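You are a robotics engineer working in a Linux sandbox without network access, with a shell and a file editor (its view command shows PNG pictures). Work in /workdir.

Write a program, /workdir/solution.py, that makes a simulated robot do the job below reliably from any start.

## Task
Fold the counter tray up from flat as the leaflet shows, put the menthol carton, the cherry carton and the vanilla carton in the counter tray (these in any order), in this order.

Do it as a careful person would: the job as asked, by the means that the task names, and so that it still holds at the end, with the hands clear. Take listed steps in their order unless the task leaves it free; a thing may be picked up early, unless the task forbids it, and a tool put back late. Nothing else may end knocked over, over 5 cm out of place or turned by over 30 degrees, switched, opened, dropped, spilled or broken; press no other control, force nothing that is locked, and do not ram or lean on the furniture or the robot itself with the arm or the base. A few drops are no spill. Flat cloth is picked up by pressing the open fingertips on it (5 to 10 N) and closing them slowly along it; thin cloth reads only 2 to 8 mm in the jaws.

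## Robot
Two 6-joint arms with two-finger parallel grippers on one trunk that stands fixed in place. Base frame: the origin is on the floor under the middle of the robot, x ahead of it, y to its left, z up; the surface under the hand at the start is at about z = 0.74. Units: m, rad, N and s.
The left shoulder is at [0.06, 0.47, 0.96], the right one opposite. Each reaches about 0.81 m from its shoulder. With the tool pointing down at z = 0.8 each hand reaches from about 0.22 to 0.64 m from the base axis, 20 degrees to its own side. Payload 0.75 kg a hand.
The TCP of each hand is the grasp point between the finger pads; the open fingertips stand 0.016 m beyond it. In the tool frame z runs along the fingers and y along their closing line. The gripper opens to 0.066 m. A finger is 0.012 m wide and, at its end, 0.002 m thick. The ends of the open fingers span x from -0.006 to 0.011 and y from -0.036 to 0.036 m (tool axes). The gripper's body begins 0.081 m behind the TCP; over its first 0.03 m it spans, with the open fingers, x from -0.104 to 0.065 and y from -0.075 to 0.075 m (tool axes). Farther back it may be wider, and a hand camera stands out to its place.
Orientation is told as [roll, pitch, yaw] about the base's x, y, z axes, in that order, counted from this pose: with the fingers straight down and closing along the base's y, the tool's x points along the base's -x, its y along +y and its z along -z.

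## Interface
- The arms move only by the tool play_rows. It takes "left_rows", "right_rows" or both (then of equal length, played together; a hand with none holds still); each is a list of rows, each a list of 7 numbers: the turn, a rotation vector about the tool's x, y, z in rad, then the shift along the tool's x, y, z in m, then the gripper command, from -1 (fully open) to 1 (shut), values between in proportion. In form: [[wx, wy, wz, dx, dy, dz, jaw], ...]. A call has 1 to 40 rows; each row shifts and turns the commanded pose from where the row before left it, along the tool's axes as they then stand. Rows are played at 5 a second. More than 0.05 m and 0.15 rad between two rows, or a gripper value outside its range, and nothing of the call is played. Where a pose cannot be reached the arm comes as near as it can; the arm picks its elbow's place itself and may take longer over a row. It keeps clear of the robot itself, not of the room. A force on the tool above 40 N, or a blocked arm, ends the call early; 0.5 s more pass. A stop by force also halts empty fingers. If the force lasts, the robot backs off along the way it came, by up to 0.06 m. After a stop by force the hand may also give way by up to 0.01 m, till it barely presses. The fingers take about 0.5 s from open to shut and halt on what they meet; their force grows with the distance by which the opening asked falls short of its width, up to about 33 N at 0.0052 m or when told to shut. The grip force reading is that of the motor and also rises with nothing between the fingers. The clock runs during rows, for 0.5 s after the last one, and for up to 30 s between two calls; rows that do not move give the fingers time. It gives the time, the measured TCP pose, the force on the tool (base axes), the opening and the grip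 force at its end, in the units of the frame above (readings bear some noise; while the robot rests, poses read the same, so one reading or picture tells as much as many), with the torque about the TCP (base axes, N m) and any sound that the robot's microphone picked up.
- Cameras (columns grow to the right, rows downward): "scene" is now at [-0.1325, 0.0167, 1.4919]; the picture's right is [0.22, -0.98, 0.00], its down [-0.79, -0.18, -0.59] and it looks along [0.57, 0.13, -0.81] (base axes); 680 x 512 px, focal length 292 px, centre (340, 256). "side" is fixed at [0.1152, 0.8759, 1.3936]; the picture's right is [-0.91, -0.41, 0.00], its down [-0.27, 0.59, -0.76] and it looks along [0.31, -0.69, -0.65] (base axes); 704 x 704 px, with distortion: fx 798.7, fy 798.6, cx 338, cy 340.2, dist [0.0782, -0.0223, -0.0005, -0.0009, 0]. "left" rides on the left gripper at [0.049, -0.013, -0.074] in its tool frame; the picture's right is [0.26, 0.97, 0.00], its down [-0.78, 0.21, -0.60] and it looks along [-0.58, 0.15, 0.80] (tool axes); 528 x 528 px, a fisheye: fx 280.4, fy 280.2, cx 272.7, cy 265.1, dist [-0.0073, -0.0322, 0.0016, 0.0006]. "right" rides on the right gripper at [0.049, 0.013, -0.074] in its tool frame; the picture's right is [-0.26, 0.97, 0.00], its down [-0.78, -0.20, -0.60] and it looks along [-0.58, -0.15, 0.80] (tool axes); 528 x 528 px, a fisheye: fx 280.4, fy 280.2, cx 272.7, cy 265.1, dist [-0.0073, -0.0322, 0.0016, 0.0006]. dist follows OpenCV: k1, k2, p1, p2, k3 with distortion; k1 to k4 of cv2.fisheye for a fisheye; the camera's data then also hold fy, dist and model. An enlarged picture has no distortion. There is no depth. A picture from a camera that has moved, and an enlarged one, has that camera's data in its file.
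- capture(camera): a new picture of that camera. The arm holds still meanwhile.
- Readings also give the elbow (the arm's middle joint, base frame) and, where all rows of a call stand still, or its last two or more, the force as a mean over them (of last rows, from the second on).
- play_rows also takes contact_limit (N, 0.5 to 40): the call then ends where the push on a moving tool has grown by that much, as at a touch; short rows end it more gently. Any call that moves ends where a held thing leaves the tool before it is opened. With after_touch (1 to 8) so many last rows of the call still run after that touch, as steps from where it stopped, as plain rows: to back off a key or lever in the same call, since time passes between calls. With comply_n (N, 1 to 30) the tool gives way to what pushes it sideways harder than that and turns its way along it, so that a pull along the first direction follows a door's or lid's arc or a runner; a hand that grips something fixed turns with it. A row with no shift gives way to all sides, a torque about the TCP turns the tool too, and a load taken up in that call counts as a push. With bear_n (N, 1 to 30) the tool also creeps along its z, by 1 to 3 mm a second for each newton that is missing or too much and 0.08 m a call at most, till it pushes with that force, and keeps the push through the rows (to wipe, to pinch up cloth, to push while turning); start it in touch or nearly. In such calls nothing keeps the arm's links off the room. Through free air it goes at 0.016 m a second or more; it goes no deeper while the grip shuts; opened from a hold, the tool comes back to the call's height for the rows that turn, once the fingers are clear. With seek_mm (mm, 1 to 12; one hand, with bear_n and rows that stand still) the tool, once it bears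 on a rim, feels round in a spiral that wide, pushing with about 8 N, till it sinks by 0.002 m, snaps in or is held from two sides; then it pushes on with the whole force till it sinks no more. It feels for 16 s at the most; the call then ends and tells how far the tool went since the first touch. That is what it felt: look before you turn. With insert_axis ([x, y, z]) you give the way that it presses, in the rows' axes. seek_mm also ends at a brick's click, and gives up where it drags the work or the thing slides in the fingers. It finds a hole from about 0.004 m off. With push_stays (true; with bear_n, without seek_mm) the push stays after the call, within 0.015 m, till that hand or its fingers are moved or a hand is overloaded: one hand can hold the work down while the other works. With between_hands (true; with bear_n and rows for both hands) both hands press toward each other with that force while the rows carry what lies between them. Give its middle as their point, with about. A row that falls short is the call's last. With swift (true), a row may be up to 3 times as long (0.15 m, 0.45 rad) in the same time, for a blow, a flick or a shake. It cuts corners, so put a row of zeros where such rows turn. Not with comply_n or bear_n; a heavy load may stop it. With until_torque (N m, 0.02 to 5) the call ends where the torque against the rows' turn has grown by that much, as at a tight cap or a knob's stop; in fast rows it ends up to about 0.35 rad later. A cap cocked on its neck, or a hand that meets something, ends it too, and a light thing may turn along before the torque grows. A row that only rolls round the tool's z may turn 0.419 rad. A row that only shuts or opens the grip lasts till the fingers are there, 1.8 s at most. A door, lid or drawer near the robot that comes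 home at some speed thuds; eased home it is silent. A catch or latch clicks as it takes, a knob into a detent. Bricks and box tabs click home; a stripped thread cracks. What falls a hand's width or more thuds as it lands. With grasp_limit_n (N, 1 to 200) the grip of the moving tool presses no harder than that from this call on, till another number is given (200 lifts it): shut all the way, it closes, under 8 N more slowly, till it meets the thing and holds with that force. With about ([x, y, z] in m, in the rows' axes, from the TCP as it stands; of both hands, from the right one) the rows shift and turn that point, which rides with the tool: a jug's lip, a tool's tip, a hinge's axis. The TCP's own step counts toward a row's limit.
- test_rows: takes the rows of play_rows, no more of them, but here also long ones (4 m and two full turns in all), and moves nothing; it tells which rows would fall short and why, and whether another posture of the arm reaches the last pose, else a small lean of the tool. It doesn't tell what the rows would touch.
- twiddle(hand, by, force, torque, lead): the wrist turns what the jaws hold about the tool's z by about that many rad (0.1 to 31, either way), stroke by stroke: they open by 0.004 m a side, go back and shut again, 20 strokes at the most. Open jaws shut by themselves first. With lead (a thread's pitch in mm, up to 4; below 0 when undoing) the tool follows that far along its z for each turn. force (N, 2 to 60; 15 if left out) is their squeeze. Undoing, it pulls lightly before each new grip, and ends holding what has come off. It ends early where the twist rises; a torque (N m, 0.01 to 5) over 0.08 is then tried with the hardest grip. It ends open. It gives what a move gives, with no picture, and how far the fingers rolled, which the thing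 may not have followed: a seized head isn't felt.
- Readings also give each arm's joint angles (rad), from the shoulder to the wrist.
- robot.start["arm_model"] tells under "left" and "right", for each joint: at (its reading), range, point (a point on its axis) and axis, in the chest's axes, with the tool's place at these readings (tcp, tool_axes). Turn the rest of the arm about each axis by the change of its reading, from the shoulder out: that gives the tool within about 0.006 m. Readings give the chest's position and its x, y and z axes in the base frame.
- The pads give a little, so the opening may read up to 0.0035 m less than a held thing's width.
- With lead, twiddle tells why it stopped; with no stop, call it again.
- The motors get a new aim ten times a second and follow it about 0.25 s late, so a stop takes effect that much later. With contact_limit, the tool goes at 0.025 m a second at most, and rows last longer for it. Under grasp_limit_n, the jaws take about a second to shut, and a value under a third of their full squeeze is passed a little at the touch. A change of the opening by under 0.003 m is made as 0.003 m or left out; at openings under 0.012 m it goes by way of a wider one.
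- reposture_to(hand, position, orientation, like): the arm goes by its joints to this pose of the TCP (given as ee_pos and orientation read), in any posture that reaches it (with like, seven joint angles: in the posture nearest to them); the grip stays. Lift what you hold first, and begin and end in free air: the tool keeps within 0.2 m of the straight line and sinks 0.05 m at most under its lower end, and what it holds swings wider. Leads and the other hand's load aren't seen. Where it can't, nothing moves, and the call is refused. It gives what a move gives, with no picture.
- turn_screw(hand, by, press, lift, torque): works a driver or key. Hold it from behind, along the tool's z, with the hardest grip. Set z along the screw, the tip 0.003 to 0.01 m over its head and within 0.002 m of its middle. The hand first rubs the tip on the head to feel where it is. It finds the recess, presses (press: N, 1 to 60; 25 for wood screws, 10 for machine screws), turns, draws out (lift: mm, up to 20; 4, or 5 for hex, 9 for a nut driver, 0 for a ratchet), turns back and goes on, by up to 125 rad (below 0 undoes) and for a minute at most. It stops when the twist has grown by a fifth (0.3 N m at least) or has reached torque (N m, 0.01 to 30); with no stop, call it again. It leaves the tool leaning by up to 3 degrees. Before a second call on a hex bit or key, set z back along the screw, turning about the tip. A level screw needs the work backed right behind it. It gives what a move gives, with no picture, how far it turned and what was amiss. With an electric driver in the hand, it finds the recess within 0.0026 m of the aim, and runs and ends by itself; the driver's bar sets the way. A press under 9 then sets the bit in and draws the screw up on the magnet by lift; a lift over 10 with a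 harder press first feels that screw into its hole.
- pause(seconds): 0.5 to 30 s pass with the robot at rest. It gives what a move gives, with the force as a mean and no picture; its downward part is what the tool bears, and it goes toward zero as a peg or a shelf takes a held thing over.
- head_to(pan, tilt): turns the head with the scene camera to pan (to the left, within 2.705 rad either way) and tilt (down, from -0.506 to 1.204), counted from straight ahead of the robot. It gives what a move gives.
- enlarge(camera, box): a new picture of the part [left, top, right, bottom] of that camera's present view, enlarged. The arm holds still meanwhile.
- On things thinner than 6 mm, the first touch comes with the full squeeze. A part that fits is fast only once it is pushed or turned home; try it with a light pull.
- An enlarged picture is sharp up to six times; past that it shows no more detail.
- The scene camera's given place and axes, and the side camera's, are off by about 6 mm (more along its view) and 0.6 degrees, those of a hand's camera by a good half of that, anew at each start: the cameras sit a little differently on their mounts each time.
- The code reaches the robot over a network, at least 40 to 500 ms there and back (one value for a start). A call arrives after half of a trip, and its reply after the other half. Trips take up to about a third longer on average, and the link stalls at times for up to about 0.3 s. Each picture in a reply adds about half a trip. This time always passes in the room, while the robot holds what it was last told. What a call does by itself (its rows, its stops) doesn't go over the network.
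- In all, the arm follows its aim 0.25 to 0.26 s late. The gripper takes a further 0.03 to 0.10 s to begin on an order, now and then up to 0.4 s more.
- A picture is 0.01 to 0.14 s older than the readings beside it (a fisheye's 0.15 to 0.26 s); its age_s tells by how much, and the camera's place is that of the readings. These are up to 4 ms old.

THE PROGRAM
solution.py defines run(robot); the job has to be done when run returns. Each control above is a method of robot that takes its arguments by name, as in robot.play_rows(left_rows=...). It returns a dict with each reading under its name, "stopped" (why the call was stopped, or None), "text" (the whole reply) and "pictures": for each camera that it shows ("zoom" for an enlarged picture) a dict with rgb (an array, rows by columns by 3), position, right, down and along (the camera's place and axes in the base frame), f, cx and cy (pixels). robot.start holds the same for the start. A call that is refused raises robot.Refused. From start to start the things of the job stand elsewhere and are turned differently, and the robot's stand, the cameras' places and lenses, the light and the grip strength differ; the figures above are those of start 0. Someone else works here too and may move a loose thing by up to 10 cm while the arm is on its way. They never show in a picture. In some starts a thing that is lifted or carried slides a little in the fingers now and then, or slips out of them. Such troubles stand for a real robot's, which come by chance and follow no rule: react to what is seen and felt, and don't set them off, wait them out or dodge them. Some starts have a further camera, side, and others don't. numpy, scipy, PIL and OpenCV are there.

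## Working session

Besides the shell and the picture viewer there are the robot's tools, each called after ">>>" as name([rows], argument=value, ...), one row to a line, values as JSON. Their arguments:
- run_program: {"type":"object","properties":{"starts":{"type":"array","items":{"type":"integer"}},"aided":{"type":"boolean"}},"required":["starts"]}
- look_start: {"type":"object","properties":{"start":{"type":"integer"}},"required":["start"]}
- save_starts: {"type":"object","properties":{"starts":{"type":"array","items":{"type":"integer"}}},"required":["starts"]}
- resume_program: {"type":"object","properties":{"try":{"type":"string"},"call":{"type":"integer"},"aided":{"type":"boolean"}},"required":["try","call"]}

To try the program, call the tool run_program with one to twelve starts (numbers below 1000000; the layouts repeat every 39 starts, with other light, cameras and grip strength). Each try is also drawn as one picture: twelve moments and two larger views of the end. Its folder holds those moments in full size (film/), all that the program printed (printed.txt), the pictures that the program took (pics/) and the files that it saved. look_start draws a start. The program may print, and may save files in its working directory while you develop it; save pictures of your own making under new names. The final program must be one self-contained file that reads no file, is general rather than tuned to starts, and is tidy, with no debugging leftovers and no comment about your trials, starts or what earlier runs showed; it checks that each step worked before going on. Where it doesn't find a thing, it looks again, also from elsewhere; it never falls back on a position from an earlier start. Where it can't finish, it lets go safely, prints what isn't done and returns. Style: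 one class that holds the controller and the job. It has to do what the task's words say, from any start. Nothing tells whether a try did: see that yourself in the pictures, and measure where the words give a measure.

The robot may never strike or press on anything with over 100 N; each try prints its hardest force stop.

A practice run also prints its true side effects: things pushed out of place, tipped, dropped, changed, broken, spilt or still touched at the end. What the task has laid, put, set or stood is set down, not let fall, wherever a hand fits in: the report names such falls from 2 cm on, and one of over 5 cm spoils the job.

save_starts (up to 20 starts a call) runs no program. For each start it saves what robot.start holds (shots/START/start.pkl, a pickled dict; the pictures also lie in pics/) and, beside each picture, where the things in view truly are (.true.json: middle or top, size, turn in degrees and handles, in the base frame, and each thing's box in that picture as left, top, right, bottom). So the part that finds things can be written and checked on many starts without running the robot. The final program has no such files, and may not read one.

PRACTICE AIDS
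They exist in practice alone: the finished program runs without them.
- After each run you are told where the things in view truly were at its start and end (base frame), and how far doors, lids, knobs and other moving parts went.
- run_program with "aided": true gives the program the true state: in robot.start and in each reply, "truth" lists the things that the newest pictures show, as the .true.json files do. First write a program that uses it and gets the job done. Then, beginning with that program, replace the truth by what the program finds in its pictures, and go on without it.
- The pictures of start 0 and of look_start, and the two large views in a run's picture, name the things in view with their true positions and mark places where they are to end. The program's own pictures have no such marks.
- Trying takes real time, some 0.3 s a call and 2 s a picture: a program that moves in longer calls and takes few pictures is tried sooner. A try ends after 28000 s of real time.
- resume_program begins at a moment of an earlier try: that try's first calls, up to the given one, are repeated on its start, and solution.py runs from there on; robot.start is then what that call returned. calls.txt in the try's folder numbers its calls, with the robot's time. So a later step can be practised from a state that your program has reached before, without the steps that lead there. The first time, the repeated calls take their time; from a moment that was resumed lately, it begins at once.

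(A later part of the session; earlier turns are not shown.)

```bash
cd /workdir; cat src/c_arm.py src/d_control.py
```

```text
# ---------------------------------------------------------------------------------------------
# The arms. A side is 1 for the left arm and -1 for the right one.

HAND = {1: 'left', -1: 'right'}
DOWN = np.diag([-1., 1, -1])
FLANGE = np.array([[0, 0, 1], [0, 1, 0], [-1, 0, 0.]])
UPPER_ARM, ELBOW_OFFSET, FOREARM, WRIST = np.hypot(0.3, 0.06), np.arctan2(0.06, 0.3), 0.3, 0.2
JOINT_RANGE = np.array([[-3.054, -1.815, 0.035, -3.054, -1.83, -3.054], [3.054, 1.2217, 3.107, 3.054, 2.199, 3.054]])
FINGERTIP = np.array([0.003, 0, 0.01575])
OPEN, TOGETHER, SHUT = 0.066, 0.0007, 0
# Corners of the gripper's body in the tool frame. Its nose is the part that stands out along -x.
BODY = np.array([(x, s * y, z) for s in SIGNS for x, y, z in (
    (-0.03, 0.077, -0.07), (0.025, 0.077, -0.07), (-0.03, 0.077, -0.1), (0.025, 0.077, -0.1), (0.065, 0.03, -0.066),
    (0.065, 0.03, -0.1), (-0.03, 0.03, -0.07), (-0.065, 0.025, -0.081), (-0.104, 0.025, -0.081), (-0.125, 0.025, -0.12),
    (-0.04, 0.04, -0.15), (0.04, 0.04, -0.15), (-0.04, 0.04, -0.22), (0.04, 0.04, -0.22))])


def shoulder(side):
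    return np.array([0.06, 0.47 * side, 0.96])


def forward(side, q):
    """TCP, tool axes, elbow and wrist for six joint angles."""
    waist = turn(-side * q[0] * Z)
    elbow = shoulder(side) + waist @ turn((q[1] + ELBOW_OFFSET) * Y) @ Z * UPPER_ARM
    forearm = waist @ turn((q[1] + q[2] - np.pi / 2) * Y)
    wrist = elbow + forearm[:, 0] * FOREARM
    axes = forearm @ turn(-side * q[3] * X) @ turn(q[4] * Y) @ turn(-side * q[5] * X) @ FLANGE
    return wrist + WRIST * axes[:, 2], axes, elbow, wrist


def inverse(side, position, axes):
    """The elbow-up joint angles of a tool pose, or None beyond the arm's length."""
    wrist = position - WRIST * axes[:, 2] - shoulder(side)
    length = np.linalg.norm(wrist)
    if length > UPPER_ARM + FOREARM - 1e-4:
        return None
    heading, rise = np.arctan2(wrist[1], wrist[0]), np.arcsin(wrist[2] / length)
    bend = [np.arccos((a ** 2 + length ** 2 - b ** 2) / (2 * a * length))
            for a, b in ((UPPER_ARM, FOREARM), (FOREARM, UPPER_ARM))]
    lift, pitch = np.pi / 2 - rise - bend[0] - ELBOW_OFFSET, bend[1] - rise
    rest = (turn(heading * Z) @ turn(pitch * Y)).T @ axes @ FLANGE.T
    return np.array([-side * heading, lift, pitch - lift + np.pi / 2, -side * np.arctan2(rest[1, 0], -rest[2, 0]),
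                     np.arccos(np.clip(rest[0, 0], -1, 1)), -side * np.arctan2(rest[0, 1], rest[0, 2])])


def joint_torques(side, q, force=0 * Z, lever=0 * Z):
    """Torques that bear the arm's weight and push with a force at a lever from the TCP."""
    offset = forward(side, q)[1].T @ lever

    def work(q):
        position, axes, elbow, wrist = forward(side, q)
        hand = wrist + axes @ [-0.012, 0, 0.085]
        return np.array([9.81 * (0.93 * elbow + 0.45 * wrist + 0.9 * hand)[2], force @ (position + axes @ offset)])

    return (np.array([work(q + 1e-6 * step) for step in np.eye(6)]) - work(q)).T / 1e-6


def aim(tip, axes, gap, finger=0 * Z, force=0 * Z):
    """A waypoint: the tip of the finger on the side that finger points to, or else the middle between the tips."""
    offset = FINGERTIP + Y * np.sign(axes[:, 1] @ finger) * gap / 2
    return SimpleNamespace(position=tip - axes @ offset, tip=tip, axes=axes, gap=gap, force=force)


def varied(point, shift=0 * Z, **changes):
    return SimpleNamespace(**{**vars(point), 'position': point.position + shift, 'tip': point.tip + shift, **changes})


def reachable(side, point):
    q = inverse(side, point.position, point.axes)
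    return q is not None and q[4] > 0.15 and (q > JOINT_RANGE[0] + 0.06).all() and (q < JOINT_RANGE[1] - 0.06).all()


def between(start, end, step, angle):
    """Poses from just after start up to end, on a straight line, in steps no longer than these."""
    swing = rotvec_of(start[1].T @ end[1])
    count = max(1, int(np.ceil(max(np.linalg.norm(end[0] - start[0]) / step, np.linalg.norm(swing) / angle))))
    return [(start[0] + (end[0] - start[0]) * k, start[1] @ turn(swing * k)) for k in np.arange(1, count + 1) / count]


def line(start, end, step=0.015):
    poses = between((start.position, start.axes), (end.position, end.axes), step, 0.11)
    return [varied(end, position - end.position, axes=axes) for position, axes in poses]


def swing(side, start, end):
    """A straight way on which the tool turns as its joints would, so that none runs into a limit."""
    first, last = (inverse(side, point.position, point.axes) for point in (start, end))
    if first is None or last is None:
        raise RuntimeError(f'the {HAND[side]} hand cannot reach that far')
    count = 1 + int(max(np.abs(last - first).max() / 0.1, np.linalg.norm(end.position - start.position) / 0.035))
    return [varied(end, (start.position - end.position) * (1 - k), axes=forward(side, first + (last - first) * k)[1])
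            for k in np.arange(1, count + 1) / count]


def hull(point):
    """Points that outline the hand at a waypoint."""
    fingers = [(x, s * (point.gap / 2 + y), z) for s in SIGNS for x, y, z in (
        (0.003, 0.002, 0.016), (0.003, 0.008, 0.002), (0.003, 0.014, -0.012), (-0.02, 0.026, -0.04), (0.02, 0.026, -0.04))]
    return point.position + np.vstack([fingers, BODY]) @ point.axes.T


def apart(first, second):
    return np.linalg.norm(hull(first)[:, None] - hull(second), axis=2).min()


def local(pose, points):
    origin, axes = lying(pose)
    return (points - origin) @ axes


# ---------------------------------------------------------------------------------------------
# The job

# Poses from which a hand looks at the blank: to its side and towards the robot from the blank's middle, height,
# turn of the nose inward, lean outward and lean towards the robot.
VIEWS = ((0.2, 0.04, 0.18, 75, 5, 0), (0.18, 0.07, 0.14, 35, 15, 10), (0.17, -0.02, 0.1, 90, 22, -10),
         (0.17, 0.05, 0.11, 0, 10, 0), (0.2, 0, 0.08, 0, 35, 0), (0.13, 0.05, 0.07, -45, 12, -10),
         (0.12, -0.03, 0.08, -90, 12, 15), (0.12, 0, 0.08, -90, 25, 0), (0.14, 0.04, 0.07, 85, 10, 8))
UPRIGHT = 88
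SLOT_PITCH = 0.064
CARTON_GRIP = 18


class TrayJob:
    """The controller of the two arms, and the job. A step that goes wrong raises RuntimeError."""

    def __init__(self, robot):
        self.robot = robot
        self.arms = {side: SimpleNamespace(
            offsets=np.zeros(6), load=np.zeros(6), bias=np.c_[[0, 0, 0, 3e-3, 2e-3, -2e-3], np.zeros(6)],
            doubt=np.array([np.diag(pair) ** 2 * 1e-6 for pair in ((2, 1), (3, 2), (3, 1.5), (3, 1), (3, 1), (4, 1))]),
            grips=None) for side in SIGNS}
        self.heard = ''
        self.note(robot.start)
        self.scene, self.scene_change = None, np.zeros(6)
        self.sightings, self.placements = [], []
        self.tray, self.bench, self.table, self.last_view = None, None, None, None
        self.cartons, self.unseen = {}, []
        self.done, self.tries, self.wall_bias = set(), {}, {sv: 0 for sv in SIGNS}

    # -- Moving the arms ----------------------------------------------------------------------

    def note(self, reply):
        if 'left_ee_pos' in reply:
            for side, arm in self.arms.items():
                hand = HAND[side]
                axes = Rotation.from_euler('xyz', reply[hand + '_orientation']).as_matrix() @ DOWN
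                q = inverse(side, np.array(reply[hand + '_ee_pos']), axes)
                arm.q = np.delete(reply[hand + '_joint angles'], 2) if q is None else q
                arm.gap, arm.push = reply[hand + '_finger_gap'], reply[hand + '_force'][2]
        self.heard += ' '.join(row for row in reply['text'].split('\n') if row.startswith('heard'))
        return reply

    def here(self, side, gap=None, finger=0 * Z):
        """The waypoint at which the hand truly is."""
        arm = self.arms[side]
        position, axes = forward(side, arm.q + arm.offsets)[:2]
        point = aim(0 * Z, axes, arm.aim.gap if gap is None else gap, finger)
        return varied(point, position - point.position)

    def give(self, side, q, torques):
        """How far each joint sags under these torques, and the half width of its friction band."""
        bias = self.arms[side].bias
        return (np.array([7, 2.8, 2.2, 9, 8, 30]) * torques * 1e-3 + bias[:, 0],
                (np.array([3, 10, 3, 3, 4, 3]) + np.array([1, 1.3, 1.1, 1, 1, 0]) * np.abs(torques)) * 1e-3 + bias[:, 1])

    def plan(self, side, path, free):
        """Joint commands that lead the soft joints along a path, allowing for sag, friction and pushes."""
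        arm = self.arms[side]
        goals = [inverse(side, point.position, point.axes) for point in path]
        if any(goal is None or (np.abs(goal - np.clip(goal, *JOINT_RANGE)) > 0.01).any() for goal in goals):
            raise RuntimeError(f'the {HAND[side]} hand cannot reach that far')
        q, commands = arm.q if free else arm.goal, [arm.command]
        arm.run, arm.travel = np.zeros(6), 0
        for point, goal in zip(path, np.array(goals) - arm.offsets):
            weight, load = joint_torques(side, goal, point.force, point.tip - point.position)
            sag, friction = self.give(side, goal, weight + load)
            move = np.where(np.abs(goal - q) > 4e-4, goal - q, (load - arm.load) * 1e-3)
            moving = np.abs(move) > 4e-4
            arm.run = np.where(moving, move + arm.run * (move * arm.run > 0), arm.run)
            arm.travel += np.abs(move).max()
            q = np.where(moving, goal, q)
            resting = np.clip(commands[-1], q + sag - friction, q + sag + friction)
            commands.append(np.clip(np.where(moving, q + sag + np.sign(move) * friction, resting), *JOINT_RANGE))
            arm.load, arm.goal = load, goal
        return commands

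    def learn(self, side):
        """Kalman update of each joint's sag and friction from where a move through free air has ended."""
        arm = self.arms[side]
        sag, friction = self.give(side, arm.q, joint_torques(side, arm.q)[0])
        misses = arm.command - arm.q - sag - np.sign(arm.run) * friction
        arm.doubt[:, 0, 0] += min(arm.travel, 1) * 0.003 ** 2
        for joint in np.flatnonzero((np.abs(arm.run) > 0.012) & (np.abs(misses) < 0.02)):
            row, doubt = np.array([1, np.sign(arm.run[joint])]), arm.doubt[joint]
            gain = doubt @ row / (row @ doubt @ row + 0.002 ** 2)
            arm.bias[joint] += gain * misses[joint]
            doubt -= np.outer(gain, row @ doubt)

    def play(self, paths, free=False, **options):
        """Move the hands along their waypoints together; free tells that they touch nothing on the way."""
        count = max(map(len, paths.values()))
        paths = {side: list(path) + [path[-1]] * (count - len(path)) for side, path in paths.items()}
        poses = {side: [forward(side, q)[:2] for q in self.plan(side, path, free)] for side, path in paths.items()}
        steps = []
        for k in range(count):
            parts = max(len(between(*pose[k:k + 2], 0.049, 0.148)) for pose in poses.values())
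            steps += [(k, part / parts, (part + 1) / parts) for part in range(parts)]

        def pose_at(side, k, share):
            (start, axes), (end, last) = poses[side][k:k + 2]
            return start + (end - start) * share, axes @ turn(rotvec_of(axes.T @ last) * share)

        def row(side, k, first, last):
            (start, axes), (end, turned) = pose_at(side, k, first), pose_at(side, k, last)
            jaw = np.clip(1 - 2 * paths[side][k].gap / OPEN, -1, 1)
            return np.r_[rotvec_of(axes.T @ turned), (end - start) @ axes, jaw].tolist()

        for first in range(0, len(steps), 40):
            batch = steps[first:first + 40]
            reply = self.note(self.robot.play_rows(
                **{HAND[side] + '_rows': [row(side, *step) for step in batch] for side in paths}, **options))
            for side in paths:
                self.arms[side].command = inverse(side, *pose_at(side, *batch[-1][::2]))
                self.arms[side].aim = paths[side][batch[-1][0]]
            if reply['stopped'] or 'out of reach' in reply['text']:
                return self.go_on(reply, paths, batch, free)
        for side in paths if free else ():
            self.learn(side)

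    def go_on(self, reply, paths, batch, free):
        """After a stop: finish the move if a card merely yielded in the jaws, else give the step up."""
        aims = {side: [arm.aim] for side, arm in self.arms.items()}
        for side in SIGNS:
            self.take_stock(side)
        row = re.search(r'stopped in row (\d+)', reply['text'])
        carrying = any(arm.grips == 'carton' for arm in self.arms.values())
        if carrying or not row or 'left the tool' not in str(reply['stopped']):
            raise RuntimeError(f'the move was stopped ({reply["stopped"] or "out of reach"})')
        for side in SIGNS:
            self.anchor(side)
        k = batch[min(int(row[1]), len(batch) - 1)][0]
        self.play({**aims, **{side: path[k:] for side, path in paths.items()}}, free)

    def take_stock(self, side):
        """Go on from the measured pose when the arm's command is no longer known."""
        arm = self.arms[side]
        arm.command = arm.q + self.give(side, arm.q, joint_torques(side, arm.q)[0])[0]
        arm.goal, arm.load, arm.aim = arm.q, np.zeros(6), self.here(side)

    def anchor(self, side):
        """Rows are relative, so set the arm's command outright now and then."""
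        command = np.clip(self.arms[side].command, *JOINT_RANGE)
        position, axes = forward(side, command)[:2]
        self.note(self.robot.reposture_to(
            hand=HAND[side], position=position.tolist(), like=np.insert(command, 2, 0).tolist(),
            orientation=Rotation.from_matrix(axes @ DOWN).as_euler('xyz').tolist()))

    def go(self, side, point, step=0.015, free=True):
        self.play({side: line(self.arms[side].aim, point, step)}, free)

    def way_to(self, side, point):
        """Up to a height that clears everything on the table, across, and down to the waypoint."""
        flaps = [] if self.tray is None else [self.angle('outer', su) for su in SIGNS]
        height = TABLE + (0.15 if any(15 < flap < 80 for flap in flaps) else 0.1)
        start = self.arms[side].aim
        up, over = (varied(p, Z * max(height - p.position[2], 0), force=0 * Z) for p in (start, point))
        return line(start, up, 0.025) + swing(side, up, over) + line(over, point, 0.025)

    def travel(self, points):
        self.play({side: self.way_to(side, point) for side, point in points.items()}, free=True)

    def lift(self, sides, height=0.08):
        """Take the pressure off and raise the hands straight up."""
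        paths = {}
        for side in sides:
            eased = varied(self.arms[side].aim, 0.002 * Z, force=0 * Z)
            paths[side] = [eased] + line(eased, varied(eased, height * Z))
        self.play(paths)

    def park(self):
        """Both hands to where they hide nothing from the head's camera."""
        self.travel({side: aim(np.array([0.36, 0.46 * side, 0.96]), DOWN, OPEN) for side in SIGNS})
        for side in SIGNS:
            self.anchor(side)

    def press(self, points, force):
        """Lower the fingertips from just above these waypoints and bear down there."""
        self.play({side: line(self.arms[side].aim, varied(point, 0.009 * Z), 0.012) for side, point in points.items()}, True)
        self.play({side: [varied(point, z * Z) for z in (0.005, 0.0015, -0.002)] for side, point in points.items()})
        holds = {side: self.here(side) for side in points}
        asked = dict.fromkeys(points, force)
        for side in points:
            self.arms[side].goal = self.arms[side].q
        for shares in ((0.5, 1), (1,), (1,)):
            self.play({side: [varied(holds[side], force=-Z * asked[side] * k) for k in shares] for side in points})
            if all(self.arms[side].push > force - 2 for side in points):
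                return
            asked = {side: min(asked[side] + force - self.arms[side].push, force + 12) for side in points}
        if any(self.arms[side].push < force / 2 for side in points):
            raise RuntimeError('the fingers found nothing to press on')

    def braced(self, side):
        """The hand's present hold, as a function of a further force that it is to withstand."""
        hold = self.arms[side].aim
        return lambda against=0 * Z: varied(hold, force=hold.force - against)

    def is_clear(self, side, point, but=None):
        """Whether the hand reaches this waypoint and keeps off the robot's platform, the stand and the cartons."""
        points = hull(point)
        if not reachable(side, point) or ((points[:, 0] < 0.185) & (points[:, 2] < 0.89)).any():
            return False
        if points[-len(BODY):, 2].min() < TABLE + 0.06 or self.stand_gap(points).min() < 0.012:
            return False
        return not any((np.abs(local(pose, points)) < CARTON * [0.5, 0.5, 1] + 0.004).all(1).any()
                       for name, pose in self.cartons.items() if name != but)

    def stand_gap(self, points):
        """Distance of points from the leaflet's stand, a board that leans back from its front edge."""
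        if self.table is None or self.table.stand is None:
            return np.ones(len(points))
        ends = self.table.stand
        along = unit(ends[1] - ends[0])
        beside, behind, above = ((points - ends.mean(0)) @ np.c_[along, np.cross(along, Z), Z]).T
        return np.max([np.abs(beside) - np.linalg.norm(ends[1] - ends[0]) / 2, 0.4 * above - behind, above - 0.27], 0)
```

```bash
cd /workdir; cat src/e_sense.py
```

```text
    # -- Looking ------------------------------------------------------------------------------

    def at(self, u, v, z):
        return lying(self.tray)[0] + self.way(u, v, z)

    def way(self, u, v, z=0):
        return spin(Z, self.tray[2]) @ [u, v, z]

    def angle(self, *crease):
        return self.tray[FOLD[crease]]

    def head_view(self, centre, half):
        """An enlarged picture from the head of a rectangle on the table, and its calibrated camera."""
        camera = moved(camera_of(self.scene), self.scene_change)
        pixels = project(self.scene, camera, table_grid(centre, half, 0.01).reshape(-1, 3))
        size = np.array(self.scene['rgb'].shape[1::-1])
        box = size * min((np.ptp(pixels, axis=0) / size).max(), 1)
        corner = np.clip((pixels.min(0) + pixels.max(0) - box) / 2, 0, size - box)
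        reply = self.robot.enlarge(camera='scene', box=np.r_[corner, corner + box].astype(int).tolist())
        return read_colours(self.note(reply)['pictures']['zoom'], camera), camera

    def hand_camera(self, side, q, offsets, mount_change):
        position, axes = forward(side, q + offsets)[:2]
        mount = moved(self.arms[side].mount, mount_change)
        return position + axes @ mount[0], axes @ mount[1]

    def hand_view(self, side):
        arm = self.arms[side]
        picture = self.note(self.robot.capture(camera=HAND[side]))['pictures'][HAND[side]]
        camera = self.hand_camera(side, arm.q, arm.offsets, arm.mount_change)
        return read_colours(picture, camera), camera

    def on_table(self, point, margin=0.):
        cell = np.round((point[:2] - self.table.grid[0, 0, :2]) / self.table.step).astype(int)
        return (cell >= 0).all() and (cell < self.table.room.shape).all() and self.table.room[tuple(cell)] > margin

    def survey(self):
        """With the hands parked: map the table, and find the cartons and the tray."""
        view, camera = self.head_view((0.52, 0), (0.28, 0.6))
        self.table = map_table(view, camera)
        grid = table_grid((0.52, 0), (0.32, 0.66), 0.002)
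        found = {name: find_carton(view, camera, grid, name, self.on_table) for name in CARTON_COLOURS}
        self.cartons.update({name: pose for name, pose in found.items() if pose is not None})
        self.unseen = [name for name, pose in found.items() if pose is None]
        if self.tray is None or not self.look_at_tray(True):
            folds = np.zeros(len(FOLD)) if self.tray is None else self.tray[3:]
            self.tray = search_tray(view, camera, np.r_[0.42, 0, 90, folds], (0.25, 0.5), np.arange(0, 180, 4))
            if not self.look_at_tray(True):
                raise RuntimeError('the tray was not found')

    def look_at_tray(self, folds_too=False):
        """Follow the tray from where it was, and tell whether the picture bears the result out."""
        state = self.tray
        for _ in range(2):
            view, camera = self.head_view(state[:2] + [0.02, 0], (0.16, 0.27))
            before, state = state, search_tray(view, camera, state, (0.12, 0.12), state[2] + np.arange(-24, 25, 4))
            if np.linalg.norm(state[:2] - before[:2]) < 0.04:
                break
        parts = [crease for crease in CREASES if crease[0] in ('wall', 'outer')]
        parts += [crease for crease in CREASES if crease[0] == 'ear' and self.angle('outer', crease[1]) < 15]
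        fit = fit_tray(view, camera, state, parts if folds_too and 'squared' in self.done else [])
        if fit.share < 0.6:
            return False
        self.tray = fit.state
        if 'squared' not in self.done:
            self.tray[3:] = 0
        self.last_view = view, camera
        return True

    def follow_tray(self, within=0.012):
        """Look again in the course of a step, which can go on only if the tray has hardly moved."""
        before = self.tray
        if not self.look_at_tray():
            raise RuntimeError('the tray is not to be seen')
        if np.linalg.norm(self.tray[:2] - before[:2]) > within or abs(self.tray[2] - before[2]) > 6:
            raise RuntimeError('the tray has been moved')

    # -- Calibrating --------------------------------------------------------------------------

    def wake(self):
        """Measure how the hands' cameras sit, park the hands and turn the head to the table."""
        for side, arm in self.arms.items():
            picture = self.robot.start['pictures'][HAND[side]]
            position, axes = forward(side, arm.q)[:2]
            lens = camera_of(picture)
            arm.mount = (lens[0] - position) @ axes, axes.T @ lens[1]
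            arm.mount_change, information = fit_mount(picture, arm.gap, arm.mount)
            arm.mount_prior = arm.mount_change, np.linalg.cholesky(information).T
            arm.aim = self.here(side, OPEN)
            self.take_stock(side)
            self.anchor(side)
        self.park()
        self.note(self.robot.head_to(pan=0, tilt=0.95))
        self.scene = self.note(self.robot.capture(camera='scene'))['pictures']['scene']

    def sight(self, side, view, camera):
        """Keep where a camera (side 0 is the head's) stands to the flat blank, if it sees enough of it."""
        fit = fit_edges(view, camera, self.tray, spread_of(camera=(0.03, 0.05)), (30, 20, 12, 8, 5, 3, 3))
        if fit.count > 80 and fit.share > 0.6:
            floor = np.repeat((0.001, 0.004) if side else (1e-4, 1e-4), 3)
            covariance = 4 * np.linalg.inv(fit.information) + np.diag(floor ** 2)
            self.sightings.append(SimpleNamespace(
                side=side, q=self.arms[side].q if side else None, camera=fit.camera, tray=self.tray[:3].copy(),
                placement=len(self.placements) - 1, weights=np.linalg.cholesky(np.linalg.inv(covariance)).T))

    def adjust(self):
        """Find the joints' offsets, the cameras' mounts and the blank's places that agree with all sightings."""
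        def unpack(x):
            return {1: (x[:6], x[6:12]), -1: (x[12:18], x[18:24])}, x[24:30], x[30:].reshape(-1, 3)

        def misses(x):
            arms, scene, placements = unpack(x)
            terms = [scene / np.repeat((0.01, 0.012), 3)]
            for side, (offsets, mount) in arms.items():
                expected, weights = self.arms[side].mount_prior
                terms += [offsets / np.repeat((0.015, 0.04), 3), weights @ (mount - expected)]
            for seen in self.sightings:
                position, axes = (self.hand_camera(seen.side, seen.q, *arms[seen.side]) if seen.side
                                  else moved(camera_of(self.scene), scene))
                origin, frame = lying(seen.tray)
                placement = placements[seen.placement]
                position, axes = origin + frame @ local(placement, position), spin(Z, seen.tray[2] - placement[2]) @ axes
                terms.append(seen.weights @ np.r_[position - seen.camera[0], rotvec_of(axes @ seen.camera[1].T)])
            return np.concatenate(terms)

        start = np.concatenate([part for arm in self.arms.values() for part in (arm.offsets, arm.mount_change)]
                               + [self.scene_change, *self.placements])
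        result = least_squares(misses, start, loss='soft_l1', f_scale=2.5, x_scale='jac', max_nfev=15)
        arms, self.scene_change, placements = unpack(result.x)
        self.placements, self.tray[:3] = list(placements), placements[-1]
        for side, arm in self.arms.items():
            arm.offsets, arm.mount_change = arms[side]
            arm.aim = self.here(side)

    def calibrate(self, stage, count):
        """Look at the flat blank from this many poses of each hand, and fit the arms and the cameras to that."""
        kept = len(self.sightings)
        self.placements.append(self.tray[:3].copy())
        self.sight(0, *self.last_view)
        for aside, back, height, yaw, outward, backward in VIEWS[:count]:
            points = {}
            for side in SIGNS:
                tip = [np.clip(self.tray[0] - back, 0.3, 0.42), side * np.clip(side * self.tray[1] + aside, 0, 0.5), TABLE + height]
                point = aim(np.array(tip), spin(-side * X, outward) @ spin(-Y, backward) @ spin(-side * Z, yaw) @ DOWN, OPEN)
                if self.is_clear(side, point):
                    points[side] = point
            if points:
                self.travel(points)
                for side in points:
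                    self.sight(side, *self.hand_view(side))
                self.adjust()
        self.park()
        try:
            self.follow_tray(within=0.004)
        except RuntimeError:
            del self.sightings[kept:]
            raise
        if not all(sum(seen.side == side for seen in self.sightings) >= 2 for side in SIGNS):
            raise RuntimeError('a hand saw too little of the blank')
        self.done.add(stage)
```

```bash
cd /workdir; cat src/f_fold.py
```

```text
    # -- Bringing the tray to where both hands can work on it -----------------------------------

    def choose_bench(self):
        """The x, y, yaw for the tray that keeps it on the table, off the stand and within reach."""
        def cost(pose):
            origin, axes = lying(pose)
            far = origin + np.array([(u, -0.115, 0) for u in (-0.15, -0.05, 0.05, 0.15)]) @ axes.T
            near = origin + np.array([(u, 0.115, 0) for u in (-0.12, 0.12)]) @ axes.T
            floor = origin + np.array([(u, FLOOR_V, 0) for u in (-FLOOR_U, FLOOR_U)]) @ axes.T
            return (abs(pose[0] - 0.39) + abs(pose[1]) / 2 + abs(pose[2] - 90) / 1000
                    + 3 * max(0.05 - self.stand_gap(far).min(), 0) + 4 * max(0.265 - near[:, 0].min(), 0)
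                    + sum(0.02 for corner in floor for margin in (0, 0.01, 0.02) if not self.on_table(corner, margin)))

        return np.array(min(itertools.product(np.arange(0.37, 0.431, 0.005), np.arange(-0.04, 0.041, 0.02),
                                              range(78, 103, 4)), key=cost))

    def off_bench(self):
        """Whether the tray lies too far from its place; the fine calibration needs it closer than the folding."""
        slack = np.array([0.012, 0.03, 7] if 'squared' in self.done else [0.006, 0.015, 3])
        return (np.abs(self.tray[:3] - self.bench) > slack).any()

    def drag_points(self, side, poses, spots):
        """For each of these spots on the tray at which the hand can follow it along poses: its waypoints."""
        found = {}
        for spot in spots:
            for lean, yaw in itertools.product((10, 20, 30), (-90, 0, 90)):
                tips = [origin + axes @ [*spot, CARD] for origin, axes in map(lying, poses)]
                toward = unit(np.cross(Z, shoulder(side) - tips[len(tips) // 2]))
                axes = spin(toward, lean) @ spin(-side * Z, yaw) @ DOWN
                path = [aim(tip, axes, TOGETHER) for tip in tips]
                if all(self.is_clear(side, point) for point in path) and reachable(side, varied(path[0], 0.09 * Z)):
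                    found[spot, lean, yaw] = path
        return found

    def drag_tray(self, goal):
        """Slide the tray along under the fingertips: with both hands it turns too, with one it only shifts."""
        poses = np.linspace(self.tray[:3], goal, 5)
        flat = max(self.angle('wall', sv) for sv in SIGNS) < 30
        spots = [(0.142, 0), (0.142, -0.04), (0.085, 0), (0.085, -0.04), (0.085, 0.04), (0.03, -0.04)] if flat else [(0.06, 0)]
        paths = None
        if abs(goal[2] - self.tray[2]) > 2:
            left, right = (self.drag_points(side, poses, [(side * u, v) for u, v in spots]) for side in SIGNS)
            pairs = sorted(itertools.product(left, right), key=lambda pair: pair[1][0][0] - pair[0][0][0])
            paths = next(({1: left[a], -1: right[b]} for a, b in pairs
                          if min(map(apart, left[a], right[b])) > 0.045), None)
        poses[:, 2] = self.tray[2]
        for share, side in itertools.product((1, 0.5), sorted(SIGNS, key=lambda side: -side * self.tray[1])):
            if paths is None:
                singles = self.drag_points(side, poses[0] + share * (poses - poses[0]),
                                           [(0, 0)] + [(s * u, v) for u, v in spots for s in (side, -side)])
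                paths = next(({side: path} for path in singles.values()), None)
        if paths is None:
            raise RuntimeError('the tray is out of reach')
        self.travel({side: varied(path[0], 0.07 * Z) for side, path in paths.items()})
        self.follow_tray()
        self.press({side: path[0] for side, path in paths.items()}, 14)
        slides = {}
        count = 2 + int(max(np.linalg.norm(path[-1].tip - path[0].tip) for path in paths.values()) / 0.012)
        for side, path in paths.items():
            hold, shifts = self.arms[side].aim, np.array([point.tip - path[0].tip for point in path])
            shifts = np.array([np.interp(np.linspace(0, 4, count + 1), range(5), column) for column in shifts.T]).T
            slides[side] = [varied(hold, shift, force=hold.force + 3 * unit(shift - last + 1e-9 * Z))
                            for last, shift in zip(shifts, shifts[1:])] + [varied(hold, shifts[-1])]
        self.play(slides)
        self.lift(paths)

    # -- Folding --------------------------------------------------------------------------------

    def tool(self, out, tilt, nose, lean=0):
        """Tool axes that close along out and turn the nose to nose; the wrist leans to out by tilt, to nose by lean."""
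        across = out * cosd(tilt) - Z * sind(tilt)
        along = -(out * sind(tilt) + Z * cosd(tilt))
        across *= -np.sign(np.cross(across, along) @ nose)
        along = along * cosd(lean) - nose * sind(lean)
        return np.c_[np.cross(across, along), across, along]

    def least_lean(self, side, path_for, least=0):
        """The smallest lean to the hand's own side with which it reaches all of path_for(lean)."""
        for lean in range(least, 41, 5):
            if all(reachable(side, point) for point in path_for(lean)):
                return lean
        raise RuntimeError('the tray is out of reach')

    def hold_down(self, side, u, v, axes, force, others=None):
        """Pin the card to the table with shut fingers, while the other hand may go to wait at a waypoint."""
        self.travel({side: aim(self.at(u, v, 0.075), axes, TOGETHER), **(others or {})})
        self.follow_tray()
        self.press({side: aim(self.at(u, v, CARD), axes, TOGETHER)}, force)
        self.follow_tray()
        return self.braced(side)

    def pin_far_wall(self, side, u, others=None):
        def point(lean, z=0.):
            return aim(self.at(u, -0.078, z), self.tool(self.way(0, 1), -5, self.way(-side, 0), -lean), TOGETHER)

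        lean = self.least_lean(side, lambda lean: [point(lean), point(lean, 0.1)], 10)
        return self.hold_down(side, u, -0.078, point(lean).axes, 21, others)

    def near_edge(self, side, pivot, angle, beyond=0., push=0., rise=0., tilt=10, depth=0., lean=0):
        """A waypoint for the outer finger's pad on the blank's near edge, as that swings up about the far crease."""
        out, up = (self.way(0, cosd(a), sind(a)) for a in (angle, angle + 90))
        axes = self.tool(self.way(0, 1), tilt, self.way(-side, 0), -lean)
        tip = pivot + out * (2 * FLOOR_V + WALL + beyond) + axes[:, 2] * depth - self.way(0, 0.096 * depth)
        return aim(tip, axes, 0.04, self.way(0, 1), rise * up - push * (out + self.way(0.11 * side, 0)))

    def crack(self):
        """Start the far crease: pin the far wall, and lift the near edge by the friction of a finger pushed on it."""
        side, other, u = -1, 1, -0.06

        def beside(z):
            return varied(self.near_edge(side, self.at(u, -FLOOR_V, 0), 0, 0.005), z * Z)

        brace = self.pin_far_wall(other, 0.01, {side: beside(0.075)})
        self.go(side, beside(0.008), 0.012)
        self.go(side, beside(-0.002), 0.004, free=False)
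        arm = self.arms[side]
        arm.goal = arm.q
        pivot = self.at(u, -FLOOR_V, self.here(side, finger=self.way(0, 1)).tip[2] - TABLE + 0.0003)
        outward, gap = self.way(-0.11, 1), arm.gap

        def play(points, shares):
            self.play({side: points, other: [brace(-outward * push * share) for share in shares]})

        def edge(*numbers):
            return self.near_edge(side, pivot, *numbers)

        push = 9
        play([edge(0, 0.003, 0, -1), edge(0, 0, 0, -2), edge(0, -0.001, push / 2, -2), edge(0, -0.002, push, -3)],
             (0, 0, 0.25, 0.5))
        # The finger gives a little under the push, which tells that the push has arrived.
        while arm.gap - gap < 0.0015 and push < 12:
            push += 1.5
            play([edge(0, -0.002, push, -3)], [0.5])
        play([edge(a, -0.002, push, min(2.5, 0.2 * a)) for a in (0, 0, *ramp(0, 32, 2))]
             + [edge(a, -0.002, push) for a in ramp(32, 10, 2.5)], [0.5])
        play([edge(10), edge(10, 0.005), edge(10, 0.01)], (0.25, 0))
        self.lift(SIGNS)

    def raise_near_wall(self):
        """Pin the far wall so that the rest tips up, get a finger under the near wall, grip that and fold it over."""
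        side, other, u = -1, 1, -0.06
        start = np.clip(self.angle('wall', -1) - 3, 3, 25)

        def edge(*numbers):
            return self.near_edge(side, self.at(u, -FLOOR_V, 0.002), *numbers)

        def forked(floor, wall, lean, force=0., gap=SHUT):
            tip = self.at(u, -FLOOR_V, 0.003) + sum(length * self.way(0, cosd(a), sind(a))
                                                    for length, a in ((2 * FLOOR_V, floor), (0.017, wall)))
            axes = self.tool(self.way(0, 1), 90 - wall, self.way(-side, 0), -lean)
            return aim(tip + self.way(0, 0.0015) * (gap > 0), axes, gap, self.way(0, 1), -force * Z)

        def lifting(angle):
            push = np.interp(angle, [start, start + 3, 30, 40], [0, 4, 4, 0])
            tilt, depth, leaning = (np.interp(angle, [start, max(start + 3, 17), 45], values)
                                    for values in ((20, 20, 40), (0.01, 0.012, 0.037), (0, 0, lean)))
            return edge(angle, -0.0005 * push, push, 2.5, tilt, depth, leaning)

        lean = self.least_lean(side, lambda lean: [forked(0, 133, lean), forked(0, 75, lean), forked(45, 50, lean)])
        self.pin_far_wall(other, 0.01, {side: varied(edge(0, 0.008, 0, 0, 12), 0.11 * Z)})
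        self.go(side, edge(start, 0.008, 0, 0, 14, 0.01))
        self.play({side: [edge(start, 0.004, 0, 0, 20, 0.01), edge(start, 0, 0, 0, 20, 0.01)]
                   + [lifting(a) for a in ramp(start, 45, 2.5)]})
        self.play({side: [forked(45, 47, lean, 0, gap) for gap in (0.03, 0.02, 0.012, 0.005, SHUT, SHUT, SHUT)]})
        self.arms[side].grips = 'card'
        self.play({side: [forked(a, a + 2, lean) for a in (*ramp(45, 55, 2.5), *ramp(55, 35, 5))]})
        self.lift([other], 0.04)
        self.go(other, varied(self.arms[other].aim, self.way(0.19 * other, 0, 0.14)), 0.03)
        corners = [(35, 37), (20, 55), (0, 75), (0, 95), (0, 115), (0, 133)]
        self.play({side: [forked(floor, wall, lean, np.interp(wall, [50, 130], [2, 9]))
                          for a, b in zip(corners, corners[1:]) for floor, wall in np.linspace(a, b, 6)[1:]]})
        let_go = varied(forked(0, 70, lean), gap=0.024)
        self.play({side: [forked(0, wall, lean, 2) for wall in ramp(133, 70, 6)] + [let_go] * 2})
        self.arms[side].grips = None
        self.go(side, varied(let_go, 0.06 * self.way(0, cosd(70), sind(70))))

    def work_wall(self, sv, hold_v, first):
        """Pin the floor with one hand and bring the other to first(side, axes), outside a long wall."""
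        side = 1 if self.tray[1] > -0.01 else -1
        axes = {s: self.tool(self.way(0, 1), 0, self.way(s, 0), 25) for s in SIGNS}
        self.hold_down(-side, -0.03 * side, sv * hold_v, axes[-side], 22)
        point = first(side, axes[side])
        self.travel({side: varied(point, self.way(0.03 * side, 0, 0.07))})
        self.go(side, point)
        return side, axes[side]

    def on_wall(self, side, sv, angle, radius):
        """A point on the outside of a long wall at this fold, and the direction that folds it further."""
        along, inward = (self.way(0, sv * cosd(a), sind(a)) for a in (angle, angle + 90))
        return self.at(0.02 * side, sv * FLOOR_V, CARD / 2) + along * radius - inward * CARD / 2, inward

    def scoop_wall(self, sv):
        """Swing a long wall that has been started up past upright, on the pad of one open finger."""
        start = max(self.angle('wall', sv) - 4, 8)

        def point(side, axes, angle, share=1., clear=0.):
            edge, inward = self.on_wall(side, sv, angle, np.interp(angle, [80, 95], [WALL, 0.044]) + clear)
            depth = np.interp(angle, [8, 20, 80, 95], [0.002, 0.01, 0.012, 0])
            force = 6 * inward + self.way(0, -sv) * np.interp(angle, [20, 70], [6, 0])
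            return aim(edge - depth * Z, axes, np.interp(angle, [30, 70], [0.06, 0.03]), self.way(0, sv), force * share)

        side, axes = self.work_wall(sv, 0.02, lambda side, axes: point(side, axes, start, 0, 0.008))
        brace = self.braced(-side)
        path = [point(side, axes, start, share) for share in (0, 0.5, 1)] + [point(side, axes, a) for a in ramp(start, 104, 6)]
        path += [point(side, axes, a, 0, 0.003) for a in ramp(104, 45, 10)]
        self.play({side: path, -side: [brace(0.5 * p.force * [1, 1, 0]) for p in path]})
        self.lift(SIGNS)

    def crease_wall(self, sv):
        """Press a long wall far over a few times, so that it springs back no farther than upright."""
        def point(side, axes, angle, force=0., radius=0.045):
            tip, inward = self.on_wall(side, sv, angle, radius)
            return aim(tip - inward * CARD / 2, axes, TOGETHER, force=inward * min(force, 7) - Z * max(force - 7, 0))

        wall = self.angle('wall', sv)
        start, rounds = min(wall - 20, 55), self.tries[self.crease_wall.__name__, sv]
        side, axes = self.work_wall(sv, -0.02, lambda side, axes: point(side, axes, start, 0, 0.048))
        for cycle in range(3 if wall < 80 else 1):
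            force = min(16 + 3 * (cycle + rounds), 28)
            self.play({side: [point(side, axes, a, np.interp(a, [65, 125, 135, 146], [0, 7, 7, force]), 0.045 + 0.003 * (a > 135))
                              for a in (*ramp(start, 130, 10), *ramp(130, 146, 4), 146, 146, 146, 146)]})
            self.play({side: [point(side, axes, a) for a in (146, 135, 125, 110, 100, 90, 80, 70, 60)]})
        self.go(side, varied(self.arms[side].aim, self.way(0.04 * side, 0, 0.06)))
        self.lift([-side])

    def fold_ear(self, su, sv):
        """Sweep an ear round into the tray and pinch it against its wall, which the other hand props outward."""
        side, out = su, self.way(0, sv)

        def propping(tilt):
            return self.tool(out, tilt, self.way(-side, 0), 18)

        self.hold_down(-side, -0.012 * su, sv * 0.03, propping(0), 18)
        hold = self.arms[-side].aim
        props = [aim(hold.tip, propping(tilt), TOGETHER, force=hold.force) for tilt in (0, 4, 8, 11)]
        self.play({-side: props[1:]})
        self.follow_tray()
        axes = self.tool(self.way(0, sv), 0, self.way(su, 0), 12)

        def inner_finger(u, v, gap):
            return aim(self.at(su * u, sv * v, 0.027), axes, gap, -out)

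        def sweeping(angle):
            v = FLOOR_V + 0.006 - 0.036 * sind(angle)
            return inner_finger(EAR_U + 0.036 * cosd(angle), v, np.clip(0.092 - v, 0.01, 0.056))

        def pinching(gap):
            return inner_finger(0.095, 0.067 - gap, gap)

        start = np.clip(self.angle('ear', su, sv) - 35, -85, 20)
        self.travel({side: varied(sweeping(start), 0.06 * Z)})
        self.go(side, sweeping(start))
        self.play({side: [sweeping(a) for a in ramp(start, 120, 15)]})
        self.play({side: [pinching(gap) for gap in (0.045, 0.036, 0.03, 0.021, 0.012, 0.012, 0.012)]})
        self.play({side: [pinching(0.03), pinching(0.036)] + [varied(sweeping(a)) for a in (120, 105, 90, 75, 60, 45)]})
        self.lift([side], 0.06)
        self.play({-side: props[::-2]})
        self.lift([-side])

    def grip_wall(self, side, sv):
        """Take a long wall between the fingers; gives the waypoint for a fold of the wall and a tilt of the tray."""
        def point(fold, force=0., tilt=0., gap=SHUT):
            reach = self.way(0, sv * (2 * FLOOR_V + 0.0185 * cosd(fold)), CARD / 2 + 0.0185 * sind(fold))
            tip = self.at(0.03 * side, -sv * FLOOR_V, 0) + spin(self.way(sv, 0), tilt) @ reach
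            return aim(tip, self.tool(self.way(0, sv), 90 - fold - tilt, self.way(-side, 0), -20), gap, force=-force * Z)

        fold = min(self.angle('wall', sv), 86)
        self.travel({side: varied(point(fold, gap=0.045), self.way(0, 0.006 * sv, 0.06))})
        self.follow_tray()
        self.go(side, varied(point(fold, gap=0.045), 0.002 * Z))
        self.play({side: [point(fold, gap=gap) for gap in (0.035, 0.025, 0.015, 0.005, SHUT, SHUT, SHUT)]})
        self.arms[side].grips = 'card'
        return point

    def release_wall(self, side, point, sv):
        fold = UPRIGHT + 1 + self.wall_bias[sv]
        self.play({side: [point(fold - short, 5) for short in (4, 2, 0, 0)]
                   + [point(fold, 2, 0, gap) for gap in (0.004, 0.01, 0.02, 0.03, 0.045)]})
        self.arms[side].grips = None
        self.lift([side])

    def set_wall(self, sv):
        """Stand a long wall just short of upright, where its ears fit under the top of the end wall."""
        if ('set', sv) in self.done:
            self.wall_bias[sv] = np.clip(self.wall_bias[sv] + UPRIGHT - self.angle('wall', sv), -4, 6)
        side = -1 if self.angle('outer', -1) < 15 else 1
        self.release_wall(side, self.grip_wall(side, sv), sv)
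        self.done.add(('set', sv))

    def raise_end(self, su):
        """Tilt the tray by its near wall, get a finger under an end flap and swing that up."""
        side, out = su, self.way(su, 0)
        wall = self.grip_wall(-side, 1)
        self.follow_tray()

        def finger(tip, tilt=28, force=0 * Z):
            return aim(tip, self.tool(out, tilt, self.way(0, -1)), 0.04, out, force)

        def swinging(angle):
            along, up = (self.way(su * cosd(a), 0, sind(a)) for a in (angle, angle + 90))
            crease = self.at(su * (FLOOR_U + CARD / 2), np.interp(angle, [10, 50], [0.015, 0]), 0)
            return finger(crease + along * np.interp(angle, [3, 12, 40, 70], [0.1, 0.097, 0.089, 0.08]),
                          np.interp(angle, [12, 45, 90], [28, 38, 8]), 1.5 * up)

        self.play({-side: [wall(86, 0, tilt) for tilt in (0, 4, 8, 12, 15)]})
        self.travel({side: finger(self.at(su * 0.24, 0.015, 0.07))})
        self.go(side, finger(self.at(su * 0.24, 0.015, 0.006)))
        self.go(side, finger(self.at(su * 0.219, 0.015, 0.006)), 0.01)
        self.play({side: [swinging(a) for a in (4, 5, 6, 7, 8, 8)],
                   -side: [wall(86, force, tilt) for force, tilt in ((0, 12), (0, 8), (0, 4), (2, 0), (8, 0), (13, 0))]})
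        self.play({side: [swinging(a) for a in (*ramp(8, 92, 6), *ramp(92, 30, 9))]})
        self.go(side, varied(self.arms[side].aim, 0.07 * unit(out + Z), force=0 * Z))
        self.release_wall(-side, wall, 1)

    def roll_end(self, su):
        """Roll an end flap over the ears, and push its inner wall home with a finger that slides upward on it."""
        side, out = su, self.way(su, 0)
        brace = self.hold_down(-side, -0.015 * su, 0, self.tool(self.way(0, 1), 0, -out, 22), 22)

        def along(angle):
            return self.way(su * cosd(angle), 0, sind(angle))

        def on_flap(outer, bend, radius):
            return (self.at(su * FLOOR_U, 0, CARD / 2) + OUTER * along(outer) + TOP * along(outer + rolled(bend)[0])
                    + radius * along(outer + bend) + CARD / 2 * along(outer + bend - 90))

        def finger(tip, tilt, force=0 * Z):
            return aim(tip + 0.001 * out, self.tool(out, tilt, self.way(0, -1)), 0.06, -out, force)

        first = finger(on_flap(32, 0, 0.035) + 0.01 * out, 32)
        self.travel({side: varied(first, 0.05 * Z + 0.02 * out)})
        self.go(side, first)
        self.play({side: [finger(on_flap(outer, 0, 0.033), 35) for outer in ramp(30, 90, 8)] + [
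            finger(on_flap(90, bend, np.interp(bend, [90, 150], [0.033, 0.045])),
                   np.interp(bend, [0, 90, 120, 150], [35, 30, 15, 5]), 3 * along(180 + bend))
            for bend in (*ramp(0, 120, 10), *ramp(120, 158, 6.5))]})
        pushes = np.repeat([min(3 + 3.5 * k, 16) for k in range(1, 9)], 3)
        start = on_flap(90, 158, 0.045)
        self.play({side: [finger(start + (0.0022 * out + 0.0012 * Z) * (k // 3 + 1), np.interp(k, [0, 15], [5, 2]),
                                 push * (out + 0.55 * Z)) for k, push in enumerate(pushes)],
                   -side: [brace(0.8 * push * out) for push in pushes]})
        self.arms[side].goal = self.arms[side].q
        home = self.here(side, finger=-out)
        self.play({side: [varied(home, force=push * out) for push in (12, 8, 4, 2)]
                   + [varied(home, -back * out) for back in (0.002, 0.005, 0.01)],
                   -side: [brace(0.8 * push * out) for push in (12, 8, 4, 2, 0)]})
        self.lift(SIGNS)

    def seat_end(self, su):
        """Press on the top of a rolled end till its tabs click into the floor."""
        side, axes = su, self.tool(self.way(0, 1), 0, self.way(su, 0))
        self.travel({side: aim(self.at(su * 0.11, 0, 0.11), axes, 0.02)})
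        self.follow_tray()
        self.press({side: aim(self.at(su * 0.11, 0, 0.058), axes, 0.02)}, 22)
        self.lift([side], 0.05)
        if 'click' in self.heard or self.tries[self.seat_end.__name__, su] > 1:
            self.done.add(('seated', su))
```

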